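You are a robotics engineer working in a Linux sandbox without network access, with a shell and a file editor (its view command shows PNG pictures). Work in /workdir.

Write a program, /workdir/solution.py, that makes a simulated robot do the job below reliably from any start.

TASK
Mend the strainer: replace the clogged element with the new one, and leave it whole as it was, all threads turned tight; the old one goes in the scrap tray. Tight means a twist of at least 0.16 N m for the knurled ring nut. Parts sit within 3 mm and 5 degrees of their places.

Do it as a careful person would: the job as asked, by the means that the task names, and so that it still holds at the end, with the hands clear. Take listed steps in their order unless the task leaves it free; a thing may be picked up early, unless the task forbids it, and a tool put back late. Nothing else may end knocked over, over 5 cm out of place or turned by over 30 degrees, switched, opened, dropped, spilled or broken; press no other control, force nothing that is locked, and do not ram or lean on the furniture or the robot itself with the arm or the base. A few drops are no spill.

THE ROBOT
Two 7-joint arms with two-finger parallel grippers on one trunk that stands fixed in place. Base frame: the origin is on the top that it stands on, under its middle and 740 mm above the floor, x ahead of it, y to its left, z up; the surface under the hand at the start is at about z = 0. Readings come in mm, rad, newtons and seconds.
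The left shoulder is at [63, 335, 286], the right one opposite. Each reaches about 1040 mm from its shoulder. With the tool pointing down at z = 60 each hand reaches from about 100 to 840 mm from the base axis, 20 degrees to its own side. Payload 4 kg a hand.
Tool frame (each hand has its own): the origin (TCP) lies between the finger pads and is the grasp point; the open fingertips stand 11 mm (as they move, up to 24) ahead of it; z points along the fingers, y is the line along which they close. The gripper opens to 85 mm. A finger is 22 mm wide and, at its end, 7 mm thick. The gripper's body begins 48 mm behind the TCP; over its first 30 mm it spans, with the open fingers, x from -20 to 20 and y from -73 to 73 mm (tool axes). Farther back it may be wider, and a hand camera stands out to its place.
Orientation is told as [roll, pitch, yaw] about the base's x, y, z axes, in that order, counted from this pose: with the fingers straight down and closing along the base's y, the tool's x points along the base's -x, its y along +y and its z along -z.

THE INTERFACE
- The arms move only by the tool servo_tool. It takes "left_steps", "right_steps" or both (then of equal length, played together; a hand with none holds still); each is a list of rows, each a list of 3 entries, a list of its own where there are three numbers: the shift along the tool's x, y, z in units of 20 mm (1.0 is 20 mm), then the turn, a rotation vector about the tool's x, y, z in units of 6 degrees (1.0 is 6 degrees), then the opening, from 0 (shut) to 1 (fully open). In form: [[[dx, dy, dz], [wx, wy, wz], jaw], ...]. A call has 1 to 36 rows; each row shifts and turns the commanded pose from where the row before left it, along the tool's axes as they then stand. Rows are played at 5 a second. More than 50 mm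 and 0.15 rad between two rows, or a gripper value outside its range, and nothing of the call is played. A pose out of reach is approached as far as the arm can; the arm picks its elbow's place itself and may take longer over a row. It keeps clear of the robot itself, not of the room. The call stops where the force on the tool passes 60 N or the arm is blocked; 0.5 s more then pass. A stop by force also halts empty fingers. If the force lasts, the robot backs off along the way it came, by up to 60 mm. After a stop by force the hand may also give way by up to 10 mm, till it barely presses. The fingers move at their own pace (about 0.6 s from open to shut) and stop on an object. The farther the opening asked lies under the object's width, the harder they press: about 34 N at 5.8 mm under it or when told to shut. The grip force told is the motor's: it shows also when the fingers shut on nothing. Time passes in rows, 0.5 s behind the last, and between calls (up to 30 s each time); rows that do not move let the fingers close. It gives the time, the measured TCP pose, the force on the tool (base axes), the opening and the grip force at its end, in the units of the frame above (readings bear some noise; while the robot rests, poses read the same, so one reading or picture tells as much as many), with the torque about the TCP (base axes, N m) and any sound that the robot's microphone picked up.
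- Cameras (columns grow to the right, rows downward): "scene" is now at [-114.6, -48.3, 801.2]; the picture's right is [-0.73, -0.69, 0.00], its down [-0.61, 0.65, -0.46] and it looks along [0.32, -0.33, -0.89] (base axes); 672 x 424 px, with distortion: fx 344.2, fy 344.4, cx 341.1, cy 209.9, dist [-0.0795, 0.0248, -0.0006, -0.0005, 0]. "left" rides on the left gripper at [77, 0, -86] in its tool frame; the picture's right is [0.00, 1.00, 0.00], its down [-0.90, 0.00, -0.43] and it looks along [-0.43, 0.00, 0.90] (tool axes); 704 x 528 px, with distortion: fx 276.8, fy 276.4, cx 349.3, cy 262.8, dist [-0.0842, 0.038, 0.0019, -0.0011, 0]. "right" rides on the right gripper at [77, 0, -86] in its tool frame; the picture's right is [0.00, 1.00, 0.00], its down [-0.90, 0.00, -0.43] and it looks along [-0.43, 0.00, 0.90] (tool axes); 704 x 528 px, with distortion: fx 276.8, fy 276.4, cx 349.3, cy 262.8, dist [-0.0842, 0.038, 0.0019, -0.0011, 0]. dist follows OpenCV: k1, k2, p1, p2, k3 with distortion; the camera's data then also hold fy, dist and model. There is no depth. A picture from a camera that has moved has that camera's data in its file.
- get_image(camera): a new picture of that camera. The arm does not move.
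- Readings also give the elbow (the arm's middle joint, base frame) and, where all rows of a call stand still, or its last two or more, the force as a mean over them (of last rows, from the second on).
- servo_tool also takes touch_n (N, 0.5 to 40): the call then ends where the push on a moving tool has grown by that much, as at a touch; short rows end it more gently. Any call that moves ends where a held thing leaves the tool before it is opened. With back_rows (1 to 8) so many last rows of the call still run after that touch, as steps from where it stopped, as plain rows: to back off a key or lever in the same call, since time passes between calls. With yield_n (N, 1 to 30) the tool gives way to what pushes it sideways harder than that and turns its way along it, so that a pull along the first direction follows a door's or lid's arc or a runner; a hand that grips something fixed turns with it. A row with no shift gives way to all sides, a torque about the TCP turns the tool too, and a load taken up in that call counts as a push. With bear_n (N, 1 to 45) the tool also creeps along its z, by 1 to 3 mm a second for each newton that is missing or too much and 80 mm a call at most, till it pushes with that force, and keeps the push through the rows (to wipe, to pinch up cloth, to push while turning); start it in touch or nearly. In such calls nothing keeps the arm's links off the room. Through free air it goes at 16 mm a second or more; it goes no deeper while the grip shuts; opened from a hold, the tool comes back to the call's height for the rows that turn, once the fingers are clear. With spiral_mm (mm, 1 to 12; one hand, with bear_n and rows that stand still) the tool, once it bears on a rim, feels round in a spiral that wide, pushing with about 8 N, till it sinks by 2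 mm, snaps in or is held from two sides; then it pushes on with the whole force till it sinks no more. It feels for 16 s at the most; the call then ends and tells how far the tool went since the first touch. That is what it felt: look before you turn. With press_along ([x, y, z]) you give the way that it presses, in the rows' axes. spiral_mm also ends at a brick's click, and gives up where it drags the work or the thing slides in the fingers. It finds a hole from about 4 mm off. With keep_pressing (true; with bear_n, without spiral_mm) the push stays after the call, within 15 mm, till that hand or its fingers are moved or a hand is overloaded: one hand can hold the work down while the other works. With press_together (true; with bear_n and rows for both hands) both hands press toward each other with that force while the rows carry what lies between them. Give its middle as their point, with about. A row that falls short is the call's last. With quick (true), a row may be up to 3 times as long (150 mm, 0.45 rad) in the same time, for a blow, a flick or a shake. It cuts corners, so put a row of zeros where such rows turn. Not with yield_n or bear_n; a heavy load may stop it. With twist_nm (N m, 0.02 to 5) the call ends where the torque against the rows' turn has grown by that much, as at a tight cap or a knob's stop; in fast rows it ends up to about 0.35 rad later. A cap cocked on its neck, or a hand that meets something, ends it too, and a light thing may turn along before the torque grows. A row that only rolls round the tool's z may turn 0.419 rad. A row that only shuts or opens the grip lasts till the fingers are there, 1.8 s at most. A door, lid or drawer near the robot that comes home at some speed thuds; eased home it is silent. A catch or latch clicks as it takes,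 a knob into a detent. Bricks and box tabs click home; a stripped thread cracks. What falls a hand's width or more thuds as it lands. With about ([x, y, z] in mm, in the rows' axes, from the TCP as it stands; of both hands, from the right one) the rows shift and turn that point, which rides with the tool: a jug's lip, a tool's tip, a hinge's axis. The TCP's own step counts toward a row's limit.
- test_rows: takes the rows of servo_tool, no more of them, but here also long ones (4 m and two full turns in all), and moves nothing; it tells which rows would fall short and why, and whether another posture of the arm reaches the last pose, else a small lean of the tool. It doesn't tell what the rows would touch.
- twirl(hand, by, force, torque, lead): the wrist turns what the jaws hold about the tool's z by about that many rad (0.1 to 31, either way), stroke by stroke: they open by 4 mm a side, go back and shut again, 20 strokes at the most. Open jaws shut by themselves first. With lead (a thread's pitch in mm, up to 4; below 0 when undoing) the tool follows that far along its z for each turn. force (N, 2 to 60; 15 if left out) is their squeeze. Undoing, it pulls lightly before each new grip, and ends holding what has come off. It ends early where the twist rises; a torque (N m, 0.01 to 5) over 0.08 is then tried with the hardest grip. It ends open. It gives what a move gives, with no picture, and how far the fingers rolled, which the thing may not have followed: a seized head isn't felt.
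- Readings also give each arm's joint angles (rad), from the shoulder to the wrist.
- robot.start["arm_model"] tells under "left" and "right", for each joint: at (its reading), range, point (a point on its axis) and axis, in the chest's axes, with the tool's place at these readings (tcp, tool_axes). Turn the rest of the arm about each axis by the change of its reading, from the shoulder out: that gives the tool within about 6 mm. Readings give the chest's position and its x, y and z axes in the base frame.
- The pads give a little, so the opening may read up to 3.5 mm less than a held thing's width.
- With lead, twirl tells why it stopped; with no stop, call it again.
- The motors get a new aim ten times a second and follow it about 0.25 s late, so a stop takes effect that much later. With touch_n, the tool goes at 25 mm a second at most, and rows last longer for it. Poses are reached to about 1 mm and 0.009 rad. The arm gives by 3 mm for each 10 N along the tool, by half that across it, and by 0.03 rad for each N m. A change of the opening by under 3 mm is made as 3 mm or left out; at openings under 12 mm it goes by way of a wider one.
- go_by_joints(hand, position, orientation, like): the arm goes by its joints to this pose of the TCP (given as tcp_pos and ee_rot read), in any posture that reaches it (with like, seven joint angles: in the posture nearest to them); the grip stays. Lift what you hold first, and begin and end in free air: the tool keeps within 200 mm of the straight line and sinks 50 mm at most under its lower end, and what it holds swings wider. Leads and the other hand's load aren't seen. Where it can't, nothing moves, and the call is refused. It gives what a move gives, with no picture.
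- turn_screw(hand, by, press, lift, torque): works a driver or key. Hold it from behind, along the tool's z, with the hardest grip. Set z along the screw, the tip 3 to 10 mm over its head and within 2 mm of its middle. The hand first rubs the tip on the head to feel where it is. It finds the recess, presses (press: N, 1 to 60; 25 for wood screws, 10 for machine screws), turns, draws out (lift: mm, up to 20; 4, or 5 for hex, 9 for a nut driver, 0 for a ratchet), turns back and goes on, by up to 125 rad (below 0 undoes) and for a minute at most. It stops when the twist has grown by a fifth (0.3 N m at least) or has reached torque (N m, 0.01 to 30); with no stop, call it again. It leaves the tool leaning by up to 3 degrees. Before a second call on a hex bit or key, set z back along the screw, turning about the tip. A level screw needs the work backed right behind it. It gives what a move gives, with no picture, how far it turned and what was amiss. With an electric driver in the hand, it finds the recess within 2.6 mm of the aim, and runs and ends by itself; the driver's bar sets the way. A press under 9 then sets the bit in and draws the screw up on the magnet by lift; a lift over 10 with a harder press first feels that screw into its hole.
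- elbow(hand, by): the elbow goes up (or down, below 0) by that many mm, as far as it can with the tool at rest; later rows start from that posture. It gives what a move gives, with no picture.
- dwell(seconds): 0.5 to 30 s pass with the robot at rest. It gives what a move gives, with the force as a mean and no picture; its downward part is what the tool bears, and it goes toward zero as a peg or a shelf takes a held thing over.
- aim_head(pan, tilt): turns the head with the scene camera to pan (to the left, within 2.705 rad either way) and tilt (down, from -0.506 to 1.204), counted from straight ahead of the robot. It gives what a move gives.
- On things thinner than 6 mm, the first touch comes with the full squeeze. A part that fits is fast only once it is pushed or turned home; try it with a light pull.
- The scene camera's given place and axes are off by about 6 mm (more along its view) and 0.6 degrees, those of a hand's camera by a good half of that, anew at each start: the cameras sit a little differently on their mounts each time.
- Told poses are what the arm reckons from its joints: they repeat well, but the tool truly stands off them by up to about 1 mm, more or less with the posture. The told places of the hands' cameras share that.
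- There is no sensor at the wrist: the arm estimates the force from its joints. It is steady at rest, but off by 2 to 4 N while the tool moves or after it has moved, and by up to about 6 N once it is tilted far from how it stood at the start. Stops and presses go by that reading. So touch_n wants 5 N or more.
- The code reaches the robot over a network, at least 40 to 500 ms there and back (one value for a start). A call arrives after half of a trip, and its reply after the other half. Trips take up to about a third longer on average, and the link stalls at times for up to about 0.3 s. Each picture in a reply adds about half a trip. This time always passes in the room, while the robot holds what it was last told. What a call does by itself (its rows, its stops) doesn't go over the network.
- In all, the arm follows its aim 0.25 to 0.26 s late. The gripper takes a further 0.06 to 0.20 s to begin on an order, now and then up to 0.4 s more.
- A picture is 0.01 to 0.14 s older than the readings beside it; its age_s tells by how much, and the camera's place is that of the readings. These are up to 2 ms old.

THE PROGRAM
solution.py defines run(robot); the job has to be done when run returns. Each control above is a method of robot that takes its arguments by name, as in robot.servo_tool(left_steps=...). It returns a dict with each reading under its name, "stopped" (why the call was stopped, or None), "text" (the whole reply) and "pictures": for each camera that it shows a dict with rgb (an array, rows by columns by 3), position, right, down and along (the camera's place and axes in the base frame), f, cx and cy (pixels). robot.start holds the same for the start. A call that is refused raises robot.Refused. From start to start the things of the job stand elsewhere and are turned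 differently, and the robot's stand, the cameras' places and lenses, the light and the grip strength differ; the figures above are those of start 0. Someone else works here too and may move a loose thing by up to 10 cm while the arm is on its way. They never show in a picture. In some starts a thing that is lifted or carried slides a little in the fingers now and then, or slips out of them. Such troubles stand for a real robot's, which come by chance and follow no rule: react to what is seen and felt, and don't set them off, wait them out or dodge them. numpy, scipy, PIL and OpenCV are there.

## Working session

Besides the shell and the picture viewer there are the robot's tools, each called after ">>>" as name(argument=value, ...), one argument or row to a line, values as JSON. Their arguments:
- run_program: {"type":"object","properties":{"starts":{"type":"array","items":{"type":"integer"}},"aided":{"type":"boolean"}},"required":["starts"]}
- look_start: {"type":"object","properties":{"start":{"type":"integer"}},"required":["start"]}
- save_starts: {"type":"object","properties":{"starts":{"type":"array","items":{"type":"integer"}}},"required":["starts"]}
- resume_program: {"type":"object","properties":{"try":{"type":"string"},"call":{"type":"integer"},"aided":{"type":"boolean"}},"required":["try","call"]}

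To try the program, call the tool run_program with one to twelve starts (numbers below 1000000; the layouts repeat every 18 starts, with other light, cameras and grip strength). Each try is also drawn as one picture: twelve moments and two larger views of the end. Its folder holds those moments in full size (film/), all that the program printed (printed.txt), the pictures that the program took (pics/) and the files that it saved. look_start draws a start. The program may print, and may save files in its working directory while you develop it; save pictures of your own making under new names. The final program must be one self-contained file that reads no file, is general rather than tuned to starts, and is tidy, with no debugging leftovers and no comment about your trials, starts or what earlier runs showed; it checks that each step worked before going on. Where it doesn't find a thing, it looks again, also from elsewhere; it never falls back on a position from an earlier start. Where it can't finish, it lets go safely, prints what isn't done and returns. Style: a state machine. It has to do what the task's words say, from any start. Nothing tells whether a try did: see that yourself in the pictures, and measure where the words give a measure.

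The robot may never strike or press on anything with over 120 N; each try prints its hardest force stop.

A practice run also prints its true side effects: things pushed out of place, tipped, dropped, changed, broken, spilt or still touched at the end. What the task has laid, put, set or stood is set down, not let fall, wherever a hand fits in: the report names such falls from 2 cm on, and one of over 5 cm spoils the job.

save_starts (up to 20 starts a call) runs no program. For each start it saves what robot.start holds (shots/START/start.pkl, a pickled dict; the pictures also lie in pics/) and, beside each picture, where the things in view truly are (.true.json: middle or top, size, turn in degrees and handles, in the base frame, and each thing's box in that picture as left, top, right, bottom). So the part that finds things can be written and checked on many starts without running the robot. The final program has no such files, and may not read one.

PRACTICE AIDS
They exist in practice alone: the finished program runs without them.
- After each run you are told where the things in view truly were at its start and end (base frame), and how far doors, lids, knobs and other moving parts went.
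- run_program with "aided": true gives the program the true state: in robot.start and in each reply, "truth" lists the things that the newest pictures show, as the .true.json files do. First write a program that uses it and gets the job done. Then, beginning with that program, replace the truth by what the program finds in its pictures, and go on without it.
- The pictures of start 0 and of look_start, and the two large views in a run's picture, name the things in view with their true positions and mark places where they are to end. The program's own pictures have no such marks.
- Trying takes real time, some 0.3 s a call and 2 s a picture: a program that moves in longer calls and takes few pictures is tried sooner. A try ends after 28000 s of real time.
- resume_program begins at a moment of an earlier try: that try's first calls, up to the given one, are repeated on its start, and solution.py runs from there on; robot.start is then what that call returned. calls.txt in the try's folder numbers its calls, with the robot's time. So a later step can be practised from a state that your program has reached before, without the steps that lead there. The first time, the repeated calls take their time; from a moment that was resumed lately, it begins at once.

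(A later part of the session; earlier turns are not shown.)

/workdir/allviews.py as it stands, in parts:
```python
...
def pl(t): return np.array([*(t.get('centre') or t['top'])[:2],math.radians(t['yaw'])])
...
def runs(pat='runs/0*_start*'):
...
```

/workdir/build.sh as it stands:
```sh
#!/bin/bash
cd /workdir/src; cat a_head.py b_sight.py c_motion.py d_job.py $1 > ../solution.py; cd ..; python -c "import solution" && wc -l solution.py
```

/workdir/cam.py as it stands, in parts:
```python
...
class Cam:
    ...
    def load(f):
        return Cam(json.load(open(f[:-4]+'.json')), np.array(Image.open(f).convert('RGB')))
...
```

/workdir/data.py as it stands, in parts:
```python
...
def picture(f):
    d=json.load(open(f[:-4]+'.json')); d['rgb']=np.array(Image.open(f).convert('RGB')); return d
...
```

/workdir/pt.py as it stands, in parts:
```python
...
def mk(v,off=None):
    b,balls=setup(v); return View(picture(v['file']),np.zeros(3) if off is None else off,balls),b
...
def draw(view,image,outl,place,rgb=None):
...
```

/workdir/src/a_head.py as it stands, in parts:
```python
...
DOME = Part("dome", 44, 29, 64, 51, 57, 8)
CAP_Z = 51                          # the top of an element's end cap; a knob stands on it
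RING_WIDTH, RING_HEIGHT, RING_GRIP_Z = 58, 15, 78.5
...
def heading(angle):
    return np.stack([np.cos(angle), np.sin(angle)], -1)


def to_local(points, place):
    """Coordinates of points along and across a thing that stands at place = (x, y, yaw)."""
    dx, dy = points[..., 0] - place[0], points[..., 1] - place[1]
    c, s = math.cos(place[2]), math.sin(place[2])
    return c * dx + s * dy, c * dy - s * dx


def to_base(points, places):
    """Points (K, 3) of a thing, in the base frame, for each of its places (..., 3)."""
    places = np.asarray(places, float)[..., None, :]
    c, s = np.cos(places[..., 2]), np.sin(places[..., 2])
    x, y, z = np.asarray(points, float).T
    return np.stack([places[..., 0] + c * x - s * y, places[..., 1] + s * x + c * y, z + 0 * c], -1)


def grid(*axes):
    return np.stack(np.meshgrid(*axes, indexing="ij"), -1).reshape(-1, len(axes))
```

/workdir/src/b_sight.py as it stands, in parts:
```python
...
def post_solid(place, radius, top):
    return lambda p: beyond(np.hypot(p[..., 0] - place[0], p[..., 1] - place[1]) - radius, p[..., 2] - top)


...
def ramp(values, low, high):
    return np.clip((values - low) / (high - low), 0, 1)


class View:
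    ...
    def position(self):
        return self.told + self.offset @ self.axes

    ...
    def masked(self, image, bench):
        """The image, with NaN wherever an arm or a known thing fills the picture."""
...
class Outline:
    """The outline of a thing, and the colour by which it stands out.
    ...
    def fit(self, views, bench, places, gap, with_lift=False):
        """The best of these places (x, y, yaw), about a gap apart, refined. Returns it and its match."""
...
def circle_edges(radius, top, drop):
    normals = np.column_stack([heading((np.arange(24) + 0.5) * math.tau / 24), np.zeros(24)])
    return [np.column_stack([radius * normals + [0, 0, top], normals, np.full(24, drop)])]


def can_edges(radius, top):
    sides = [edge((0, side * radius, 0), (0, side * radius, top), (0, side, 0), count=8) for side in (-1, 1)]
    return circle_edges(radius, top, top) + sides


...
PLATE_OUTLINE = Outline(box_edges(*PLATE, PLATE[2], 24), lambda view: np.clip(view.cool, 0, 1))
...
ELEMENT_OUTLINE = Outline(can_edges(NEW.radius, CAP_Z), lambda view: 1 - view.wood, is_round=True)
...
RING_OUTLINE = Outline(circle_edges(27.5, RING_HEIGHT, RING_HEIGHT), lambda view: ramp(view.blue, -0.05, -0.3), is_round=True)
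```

View /workdir/my/v.png

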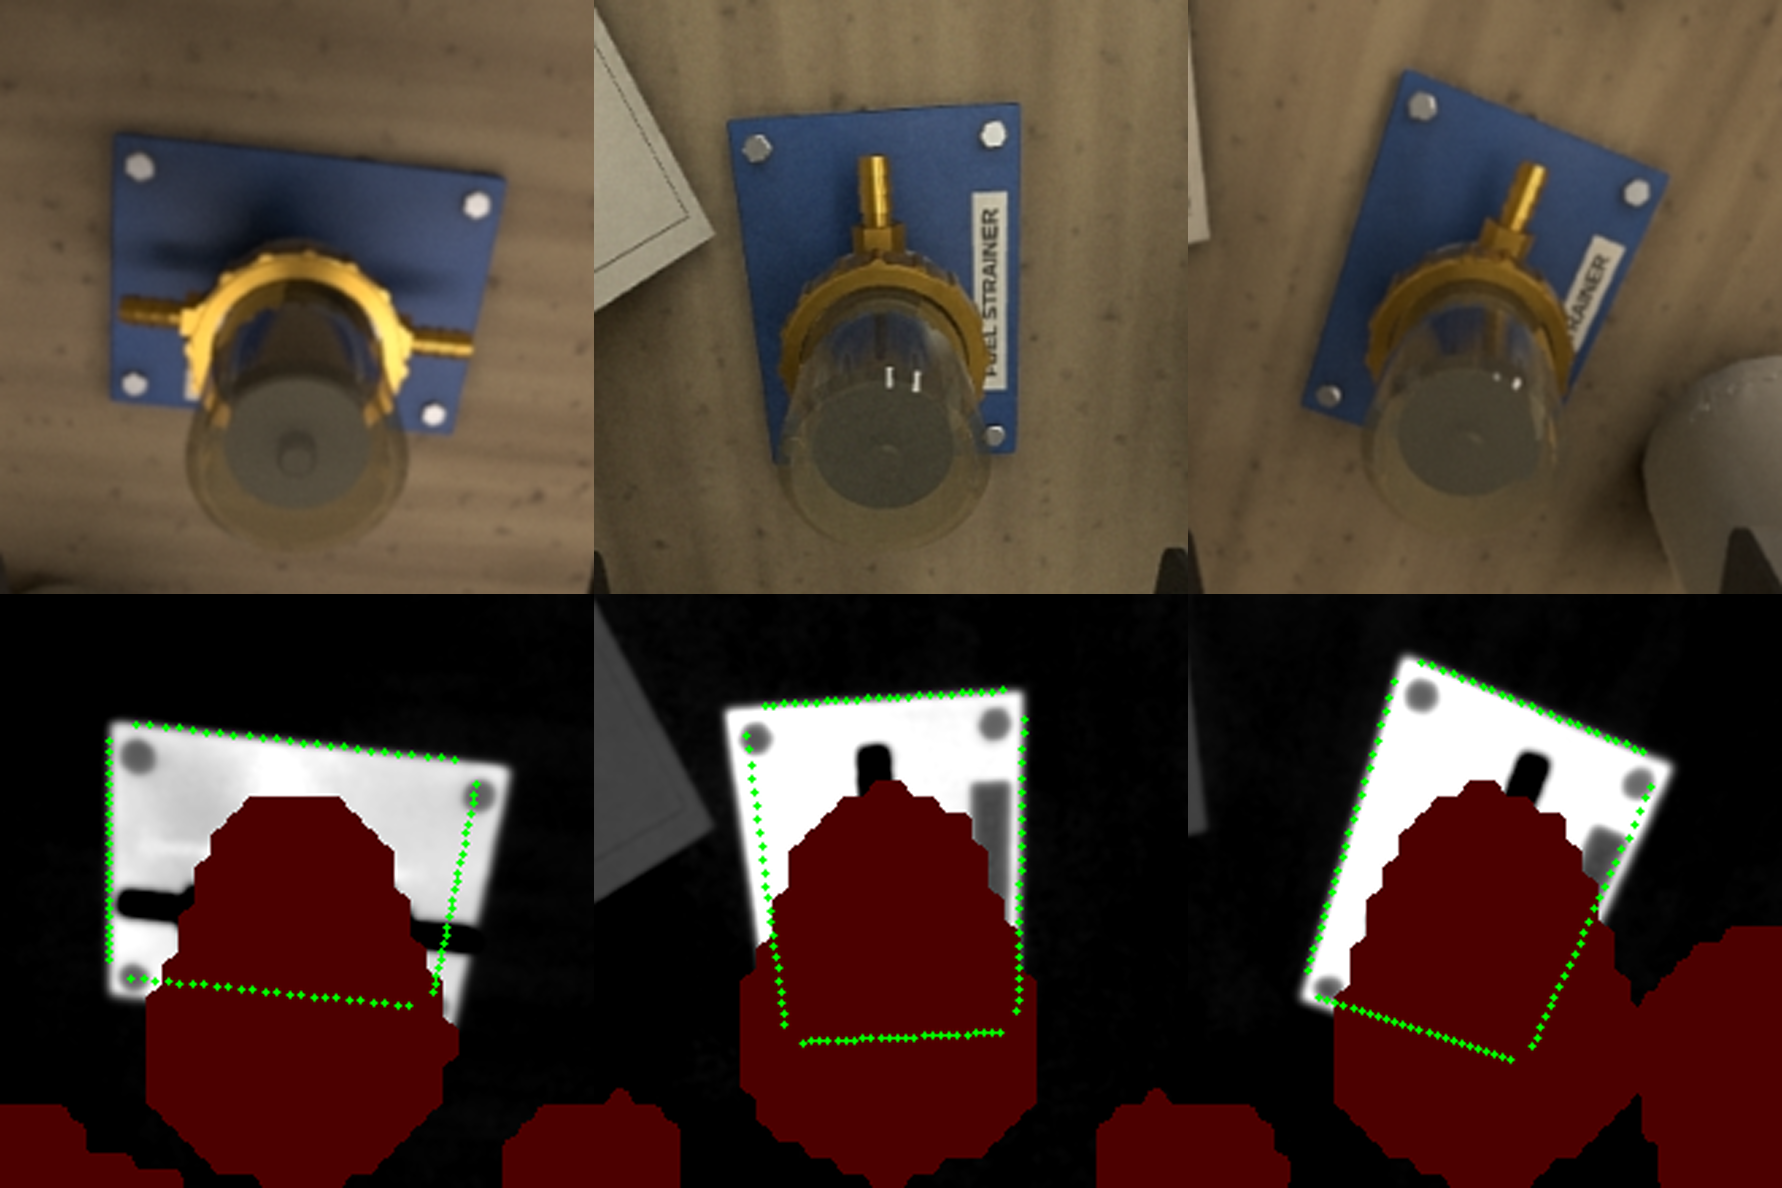

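```bash
cd /workdir && cat > t_ba.py <<'E'
from pt import *
from scipy.optimize import least_squares
from scipy.spatial.transform import Rotation as Ro
from scipy.ndimage import maximum_filter
R={}
for v in runs(): R.setdefault(v['run'],[]).append(v)
def proj(w,P,m,fs=0):
    q=((P-w.told)@w.axes.T-m[:3])@Ro.from_rotvec(m[3:6]).as_matrix(); return q[:,:2]/q[:,2:]*w.focal*(1+fs)+w.centre,q[:,2]
def bolts(w,v,P):
    rgb=picture(v['file']); K=np.array([[rgb['f'],0,rgb['cx']],[0,rgb['fy'],rgb['cy']],[0,0,1]])
    out=[]
    blue=(w.cool>0.45).astype(np.uint8); n,lab,st,c=cv2.connectedComponentsWithStats(1-blue)
    for sx in(-1,1):
        for sy in(-1,1):
            uv,z=proj(w,to_base([[sx*53,sy*37,7]],P),np.zeros(6)); uv=uv[0]; r=4*277/z[0]
            for i in range(1,n):
                if z[0]>50 and np.linalg.norm(c[i]-uv)<4*r and .4<st[i,4]/(math.pi*r*r)<2 and .7<st[i,2]/st[i,3]<1.4: out.append((sx,sy,c[i]))
    return out
D=[]
for run,vs in R.items():
    T=L[vs[0]['start']%18]; P=pl(T['knurled ring nut']); obs=[]
    for v in vs:
        if v['camera']!='left': continue
        w,b=mk(v); B=bolts(w,v,P)
        if B: obs.append((w,B))
    if len(obs)>=4: D.append((run,P,obs)); print(run,[len(o[1]) for o in obs],[round(o[0].told[2]) for o in obs])
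def res(x,fs):
    r=[]; a,b,h=x[:3]
    for k,(run,P,obs) in enumerate(D):
        y=x[3+10*k:13+10*k]
        for w,B in obs:
            uv,_=proj(w,to_base([[sx*a,sy*b,h] for sx,sy,_ in B],P+y[:3]),y[3:9],y[9]); r.append((uv-[c for *_,c in B]).ravel()/.3)
        r.append(y[3:]/[3,3,6,.006,.006,.006,fs])
    return np.concatenate(r)
for fs in(1e-5,.02):
    s=least_squares(res,np.r_[53,37,7,np.zeros(10*len(D))],loss='soft_l1',args=(fs,),x_scale='jac',max_nfev=25)
    print('bolts',s.x[:3].round(2).tolist(),'cost',s.cost,'med res px',np.median(abs(s.fun))*.3)
    for k,(run,P,obs) in enumerate(D):
        y=s.x[3+10*k:13+10*k]; print(run[5:],y[:2],y[3:6],np.degrees(y[6:9]),round(y[9]*100,1))
E
python t_ba.py
```

```text
runs/014_start0 [2, 2, 4, 4, 1, 1, 2] [257, 256, 256, 257, 217, 196, 202]
runs/015_start1 [2, 2, 4, 3, 3, 3] [256, 256, 256, 256, 196, 202]
runs/015_start10 [2, 2, 2, 2, 2, 2] [506, 506, 506, 506, 506, 506]
runs/015_start12 [3, 2, 4, 4, 3, 2] [256, 257, 256, 256, 197, 202]
runs/015_start14 [3, 2, 4, 4, 3, 2] [256, 256, 256, 256, 197, 202]
runs/015_start16 [3, 2, 4, 4, 3, 2, 1] [257, 257, 256, 256, 165, 196, 203]
runs/015_start17 [3, 3, 3, 3, 3, 3, 3, 3, 3, 3] [258, 257, 257, 257, 257, 256, 257, 256, 257, 256]
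runs/015_start2 [3, 2, 4, 4, 2, 2, 3] [256, 256, 256, 256, 208, 196, 203]
runs/015_start3 [3, 2, 4, 4, 3, 2] [256, 256, 256, 256, 197, 202]
runs/015_start4 [2, 2, 3, 3, 3] [255, 256, 256, 256, 182]
runs/015_start6 [3, 3, 4, 3, 1] [256, 257, 257, 257, 201]
runs/015_start8 [3, 2, 3, 4, 4, 2, 2] [256, 256, 255, 256, 196, 202, 258]
runs/015_start9 [3, 3, 3, 3, 1] [255, 256, 256, 256, 195]
bolts [52.96, 37.0, 7.54] cost 90.06754096869219 med res px 0.11408995945663492
014_start0 [ 0.7 -0.4] [ 2.6 -2.2 -8.9] [-0.2 -0.1 -0.2] 0.0
015_start1 [ 0.7 -0.3] [ 1.9  0.1 -2.7] [-0.1  0.3 -0. ] -0.0
015_start10 [-1.1 -5.9] [ 0.2  0.7 -0. ] [-0.  0. -0.] -0.0
015_start12 [-0.1  0.9] [-0.2  0.3 11.4] [-0.1  0.  -0.3] -0.0
015_start14 [-0.6 -0.5] [0.1 0.8 2. ] [ 0.  -0.   0.1] -0.0
015_start16 [0.3 0.2] [-2.6  3.  -1.6] [ 0.2 -0.3  0.1] 0.0
015_start17 [-1.   0.4] [ 5.2 -0.2 -8. ] [ 0.1  0.2 -0. ] -0.0
015_start2 [-0.1 -0.5] [ 0.3  0.8 -7.2] [-0.3 -0.2 -0. ] -0.0
015_start3 [-0.9  1.2] [ 2.4 -0.   4.5] [ 0.  -0.2  0.3] 0.0
015_start4 [0.4 0.6] [ 3.5  2.6 -0.6] [0.3 0.  0.2] 0.0
015_start6 [ 0.3 -0.3] [ 2.7  1.2 -3.9] [-0.   0.2  0.1] 0.0
015_start8 [-1.2  1.3] [-1.  -1.  -1.4] [-0.1 -0.1  0.1] 0.0
015_start9 [-0.8 -1. ] [ 1.8  2.2 -0. ] [-0.2 -0.3 -0.3] -0.0
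bolts [52.95, 36.99, 7.46] cost 89.88145381649267 med res px 0.11363582709157072
014_start0 [ 0.7 -0.4] [ 2.6 -2.2 -9.8] [-0.2 -0.1 -0.2] 0.5
015_start1 [ 0.7 -0.2] [ 2.1  0.3 -1.3] [-0.1  0.2 -0.1] -0.7
015_start10 [-1.1 -5.6] [ 0.3  0.5 -0.1] [-0.  0. -0.] 0.1
015_start12 [-0.1  0.9] [-0.4  0.3 10.5] [-0.1  0.1 -0.3] 0.4
015_start14 [-0.5 -0.5] [0.1 1.2 3. ] [ 0.1 -0.   0.1] -0.5
015_start16 [0.3 0.2] [-2.7  2.9 -1.8] [ 0.2 -0.2  0.1] 0.2
015_start17 [-1.   0.4] [ 5.2 -0.2 -6.5] [0.1 0.2 0. ] -0.5
015_start2 [-0.1 -0.5] [ 0.1  1.4 -6.1] [-0.2 -0.2 -0.1] -0.5
015_start3 [-0.9  1.1] [ 2.4 -0.2  4.4] [-0.  -0.2  0.3] 0.1
015_start4 [0.4 0.6] [ 3.   1.9 -2.3] [0.1 0.2 0.1] 0.9
015_start6 [ 0.3 -0.3] [ 2.6  1.2 -5. ] [-0.   0.2  0.1] 0.5
015_start8 [-1.2  1.3] [-0.9 -1.  -1.5] [-0.1 -0.1  0.1] 0.1
015_start9 [-0.8 -1. ] [1.7 2.2 0.2] [-0.2 -0.2 -0.3] -0.0
```

```bash
cd /workdir && for d in "62.0, 46.0, 5.0"; do sed -i -E "s/^PLATE = \([^)]*\)/PLATE = ($d)/" src/a_head.py; ./build.sh z_aid.py;  python t_cal.py | sed -E 's/twists.*//'; done
```

```text
1030 solution.py
runs/014_start0 plate err [ 0.6 -0.5] off [ 2.  -1.9 -8.2] res [0.09, 0.09, 0.61] sc [0.74, 0.76, 0.8, 0.81] yaw [-45.2 -44.8 -45.  -45. ] 
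      leaf [ 1.4 -0. ] -0.8 0.94 | new sil [0.6 0.1] 0.89 | new cap [-0.   0.4] 0.98 | new sil [1.2 0.5] 0.90 | new cap [0.  1.1] 0.91 | knu ring [ 0.5 -1.6] 0.59
runs/015_start1 plate err [ 0.6 -0.6] off [ 3.   0.4 -2.5] res [0.36, 0.38, 0.32] sc [0.75, 0.79, 0.81, 0.81] yaw [-45.1 -44.8 -45.  -45.2] 
      leaf [-0.9  2.1] 0.5 1.00 | new sil [-0.4 -0.3] 0.91 | new cap [-0.6 -0.3] 0.94 | knu ring [1.  0.9] 0.58
runs/015_start12 plate err [-0.2  0.7] off [-0.4  0.4 11.4] res [0.16, 0.25, 0.38] sc [0.83, 0.81, 0.77, 0.77] yaw [-45.6 -44.9 -45.2 -45.4] 
      leaf [-0.9  2.7] -0.7 0.90 | new sil [1.1 0.1] 0.97 | new cap [-0.   0.1] 0.97 | knu ring [ 0.1 -0.1] 0.59
runs/015_start14 plate err [-0.7 -0.4] off [0.2 0.5 1.7] res [0.17, 0.14, 0.62] sc [0.8, 0.77, 0.8, 0.83] yaw [-45.  -44.8 -45.  -45. ] 
      leaf [-2.3  2.2] 0.2 0.96 | new sil [ 2.  -0.6] 1.00 | new cap [ 1.8 -0.4] 0.99 | knu ring [ 1.5 -0.2] 0.62
runs/015_start16 plate err [0.2 0.2] off [-3.6  2.  -1.6] res [0.18, 0.19, 0.53] sc [0.79, 0.83, 0.79, 0.81] yaw [-45.  -44.7 -44.8 -44.8] 
      leaf [-0.2  2.8] -0.3 1.00 | new sil [ 1.2 -0.3] 0.77 | new cap [ 3.2 -0.6] 0.62 | new sil [ 1. -0.] 0.95 | new cap [ 1.7 -0.2] 0.97 | knu ring [1.4 1.3] 0.57
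runs/015_start17 plate err [-1.3  0.3] off [ 6.  -1.5 -6.8] res [0.18, 0.1, 0.62] sc [0.7, 0.81, 0.85, 0.85] yaw [-44.9 -44.6 -44.8 -44.6] 
      leaf [-0.8 -0.6] 0.0 1.00
runs/015_start2 plate err [-0.3 -0.6] off [-0.6  1.9 -6.4] res [0.25, 0.31, 0.62] sc [0.78, 0.8, 0.8, 0.82] yaw [-45.6 -45.  -45.  -45. ] 
      leaf [-0.6  0.8] -0.5 0.78 | new sil [ 0.5 -0. ] 0.99 | new cap [0.1 0.3] 1.00 | new sil [ 1.4 -0.1] 0.88 | new cap [1.  0.3] 0.97 | knu ring [ 1.4 -0.6] 0.65
runs/015_start3 plate err [-1.  1.] off [ 1.7 -0.4  4.6] res [0.15, 0.17, 0.33] sc [0.8, 0.81, 0.79, 0.84] yaw [-44.8 -44.9 -44.6 -44.8] 
      leaf [-0.8  1.8] 0.8 0.98 | new sil [ 1. -1.] 0.99 | new cap [ 0.9 -1.1] 0.99 | knu ring [ 0.5 -0.7] 0.61
runs/015_start4 plate err [0.3 0.4] off [3.8 1.  0. ] res [0.07, 0.12, 0.37] sc [0.91, 0.87, 0.85, 0.87] yaw [-45.  -45.  -44.8 -45. ] 
      leaf [-1.3  0.5] -0.3 0.99 | new sil [ 2.4 -0.2] 0.95 | new cap [ 2.4 -0.2] 1.00 | new sil [0.6 0.3] 0.34 | new cap [2.2 0.1] 0.61 | knu ring [ 0.7 -1.8] 0.61
runs/015_start6 plate err [ 0.1 -0.6] off [ 3.5  1.  -3.7] res [0.26, 0.29, 0.01] sc [0.88, 0.93, 0.8, 0.87] yaw [-45.  -45.  -45.2 -44.8] 
      leaf [-11.2   2.3] 0.0 0.66 | new sil [ 0.8 -0.3] 0.92 | new cap [ 1.  -0.4] 0.98 | knu ring [-0.5 -3. ] 0.68
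runs/015_start8 plate err [-1.4  1.3] off [-1.2 -0.8 -0.8] res [0.12, 0.11, 0.65] sc [0.74, 0.78, 0.8, 0.84] yaw [-45.  -44.9 -44.8 -44.8] 
      leaf [-3.4  2.2] 0.8 1.00 | new sil [1.7 0.1] 0.89 | new cap [ 1.6 -0.4] 1.00 | knu ring [1.3 1.5] 0.72
runs/015_start9 plate err [-0.9 -1.1] off [0.4 3.2 0.3] res [0.05, 0.31, 0.38] sc [0.9, 0.85, 0.83, 0.9] yaw [-45.2 -45.2 -45.  -45.2] 
      leaf [ 0.9 -4.4] 0.0 1.00 | new sil [-1.  -0.1] 0.91 | new cap [-0.7 -0.5] 0.95 | knu ring [-2.  -1.1] 0.64
```

```bash
cd /workdir && cat > t_v.py <<'E'
from pt import *
ims=[]
for v in runs():
    t=v['seen'].get('knurled ring nut'); tcp=np.array(v['state']['left_tcp_pos'])
    if v['camera']!='left' or not t or t['foot_top_z'][0]>2 or np.linalg.norm(tcp[:2]-t['centre'][:2])>20: continue
    w,b=mk(v); q=pl(t)
    p,s=RING_OUTLINE.fit([w],b,q+grid(np.arange(-30,31,3),np.arange(-30,31,3),[0]),3)
    im=draw(w,w.masked(RING_OUTLINE.colour(w),b),RING_OUTLINE,p); rgb=picture(v['file'])['rgb']
    ims.append(np.vstack([cv2.resize(x[180:320,290:410],None,fx=2.6,fy=2.6,interpolation=cv2.INTER_CUBIC) for x in(rgb,im)]))
Image.fromarray(np.vstack([np.hstack(ims[:5]),np.hstack(ims[-5:])])).save('my/v.png')
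E
python t_v.py
```

```text
(no output)
```

View /workdir/my/v.png

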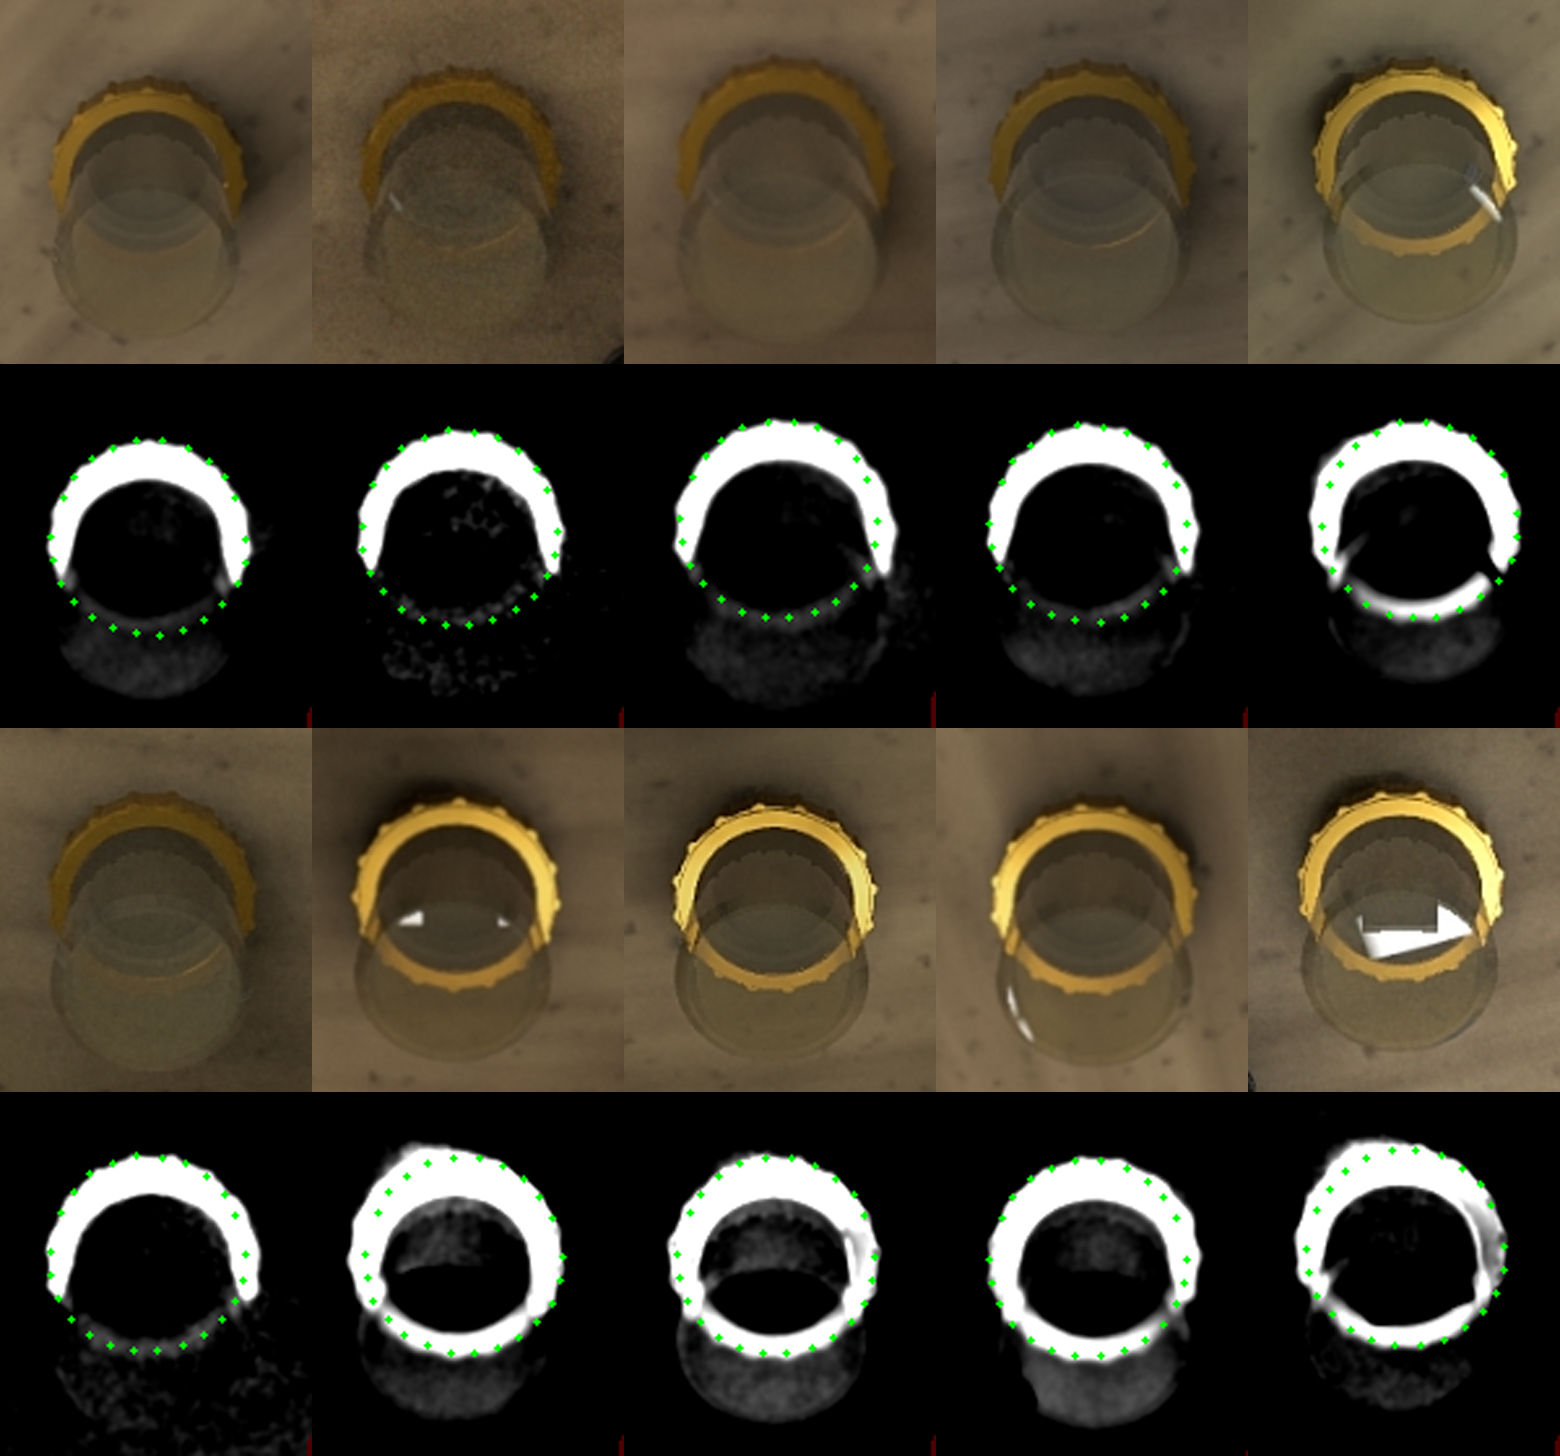

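```bash
cd /workdir && cat > t_ring.py <<'E'
from pt import *
import pickle
R={}
for v in runs(): R.setdefault(v['run'],[]).append(v)
def calib(vs):
    T=L[vs[0]['start']%18]; P=pl(T['knurled ring nut'])
    hv=[v for v in vs if v['camera']=='left' and abs(v['state']['left_tcp_pos'][2]-160)<15 and np.linalg.norm(np.array(v['state']['left_tcp_pos'][:2])-P[:2])<30][:4]
    if len(hv)<4: return None
    A=[];B=[]
    for v in hv:
        w,b=mk(v); b.solids['strainer']=post_solid(P,30,121)
        p,s=PLATE_OUTLINE.fit([w],b,P+grid(np.arange(-20,21,4),np.arange(-20,21,4),[-.05,0,.05]),4,with_lift=True)
        A.append(np.column_stack([np.eye(3)[:,:2],-w.axes.T])); B.append([p[0],p[1],p[3]])
    x=np.linalg.lstsq(np.vstack(A),np.concatenate(B),rcond=None)[0]; return x[2:],x[:2]-P[:2]
if os.path.exists('my/cal.pkl'): C=pickle.load(open('my/cal.pkl','rb'))
else: C={r:calib(vs) for r,vs in R.items()}; pickle.dump(C,open('my/cal.pkl','wb'))
def cases(names):
    out=[]
    for r,vs in R.items():
        if not C.get(r): continue
        for v in vs:
            if v['camera']!='left': continue
            tcp=np.array(v['state']['left_tcp_pos'])
            for n in names:
                t=v['seen'].get(n)
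                if not t or t['foot_top_z'][0]>2 or np.linalg.norm(tcp[:2]-t['centre'][:2])>20: continue
                w,b=mk(v,C[r][0]); m=w.masked(w.red*0,b); w.masked=lambda im,b,m=m:(im+m).astype(np.float32); q=pl(t); q[:2]+=C[r][1]; out.append((w,b,q))
    return out
def ev(K,ol,label):
    E=[]
    for w,b,q in K:
        p,s=ol.fit([w],b,q+grid(np.arange(-12,13,3),np.arange(-12,13,3),[0]),3); a=math.atan2(w.position[1]-q[1],w.position[0]-q[0]); E.append([*to_local(p,[*q[:2],a]),s])
    E=np.array(E); print(label,'mean',E.mean(0).round(2).tolist(),'sd',E.std(0).round(2).tolist(),'max',abs(E[:,:2]).max(0).round(1),'min score',E[:,2].min().round(2))
def arc(r,z,drop,sign,half):
    n=np.column_stack([heading(np.linspace(-half,half,16)),np.zeros(16)]); return np.column_stack([r*n+[0,0,z],sign*n,np.full(16,drop)])
if __name__=='__main__':
    K=cases(['knurled ring nut'])
    for hi in(-.4,-.7):
      f=lambda v:ramp(v.blue,-.05,hi)
      for ro in(28,29,30): ev(K,Outline([arc(ro,15,15,1,1.7)],f,True),f'hi{hi} out {ro}')
      for ri in(21,22,23): ev(K,Outline([arc(ri,15,0,-1,1.5)],f,True),f'hi{hi} in {ri}')
      for ro,ri in((29,22),(29,21.5),(28.5,22)): ev(K,Outline([arc(ro,15,15,1,1.7),arc(ri,15,0,-1,1.5)],f,True),f'hi{hi} both {ro} {ri}')
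    K=cases(['new element'])
    for z in(49,50,51):
        ev(K,Outline(circle_edges(15,z,0),lambda v:ramp(v.cool,0,.3),True),f'cap {z}')
        ev(K,Outline(can_edges(15,z),lambda v:1-v.wood,True),f'sil {z}')
E
python t_ring.py
```

```text
hi-0.4 out 28 mean [0.48, 0.01, 0.96] sd [0.65, 1.01, 0.05] max [1.9 2. ] min score 0.85
hi-0.4 out 29 mean [-0.78, -0.33, 0.97] sd [0.62, 0.71, 0.04] max [1.4 1.4] min score 0.85
hi-0.4 out 30 mean [-1.89, -0.3, 0.97] sd [0.66, 0.7, 0.04] max [2.6 1.4] min score 0.86
hi-0.4 in 21 mean [0.47, -0.25, 0.94] sd [0.67, 0.61, 0.08] max [1.2 1.4] min score 0.78
hi-0.4 in 22 mean [-0.82, -0.28, 0.94] sd [0.67, 0.63, 0.07] max [2.1 1.4] min score 0.81
hi-0.4 in 23 mean [-1.98, -0.37, 0.94] sd [0.57, 0.9, 0.07] max [3.1 1.7] min score 0.81
hi-0.4 both 29 22 mean [-0.78, -0.35, 0.95] sd [0.3, 0.61, 0.06] max [1.5 1.3] min score 0.82
hi-0.4 both 29 21.5 mean [-0.31, -0.32, 0.95] sd [0.37, 0.64, 0.06] max [1.3 1.3] min score 0.83
hi-0.4 both 28.5 22 mean [-0.56, -0.4, 0.95] sd [0.34, 0.63, 0.07] max [1.2 1.4] min score 0.82
hi-0.7 out 28 mean [-0.16, -0.32, 0.85] sd [0.56, 0.98, 0.1] max [1.1 1.9] min score 0.68
hi-0.7 out 29 mean [-1.41, -0.34, 0.87] sd [0.61, 0.71, 0.11] max [2.1 1.3] min score 0.67
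hi-0.7 out 30 mean [-2.64, -0.13, 0.84] sd [0.71, 0.66, 0.1] max [3.4 1.4] min score 0.66
hi-0.7 in 21 mean [1.12, -0.37, 0.83] sd [0.95, 0.73, 0.18] max [2.1 1.5] min score 0.52
hi-0.7 in 22 mean [-0.07, -0.32, 0.84] sd [0.93, 0.74, 0.18] max [1.5 1.6] min score 0.53
hi-0.7 in 23 mean [-1.28, -0.3, 0.83] sd [0.77, 1.11, 0.18] max [2.6 2.1] min score 0.54
hi-0.7 both 29 22 mean [-0.51, -0.35, 0.83] sd [0.51, 0.7, 0.13] max [1.5 1.4] min score 0.61
hi-0.7 both 29 21.5 mean [0.04, -0.37, 0.81] sd [0.71, 0.67, 0.11] max [1.3 1.3] min score 0.61
hi-0.7 both 28.5 22 mean [-0.37, -0.39, 0.84] sd [0.48, 0.76, 0.14] max [1.4 1.4] min score 0.62
cap 49 mean [0.05, -0.12, 0.92] sd [0.79, 0.52, 0.15] max [1.5 1.2] min score 0.49
sil 49 mean [-0.04, -0.1, 0.88] sd [0.6, 0.52, 0.16] max [1.  1.2] min score 0.33
cap 50 mean [0.46, -0.1, 0.93] sd [0.87, 0.56, 0.14] max [2.2 1.3] min score 0.56
sil 50 mean [0.32, -0.09, 0.88] sd [0.61, 0.5, 0.16] max [1.1 1.2] min score 0.34
cap 51 mean [0.84, -0.11, 0.93] sd [0.94, 0.54, 0.12] max [3.  1.2] min score 0.61
sil 51 mean [0.88, -0.07, 0.88] sd [0.76, 0.52, 0.16] max [1.9 1.2] min score 0.34
```

```bash
cd /workdir && sed -i 's/^CAP_Z = 51 /CAP_Z = 49 /' src/a_head.py && ./build.sh z_aid.py && cat > t_v.py <<'E'
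from t_ring import *
K=cases(['new element']); ims=[]
for w,b,q in K:
    p,s=ELEMENT_OUTLINE.fit([w],b,q+grid(np.arange(-12,13,3),np.arange(-12,13,3),[0]),3)
    if s<.9:
        im=draw(w,w.masked(ELEMENT_OUTLINE.colour(w),b),ELEMENT_OUTLINE,p); e=(np.clip(np.dstack([.5+w.red*2,.6+w.light*.4,.5+w.blue*1.5]),0,1)*255).astype(np.uint8)
        ims.append(np.vstack([cv2.resize(x[180:340,270:430],None,fx=2.2,fy=2.2,interpolation=cv2.INTER_CUBIC) for x in(e,im)])); print(round(s,2))
Image.fromarray(np.hstack(ims[:5])).save('my/v.png')
E
python t_v.py
```

```text
1030 solution.py
0.89
0.75
0.88
0.33
0.87
```

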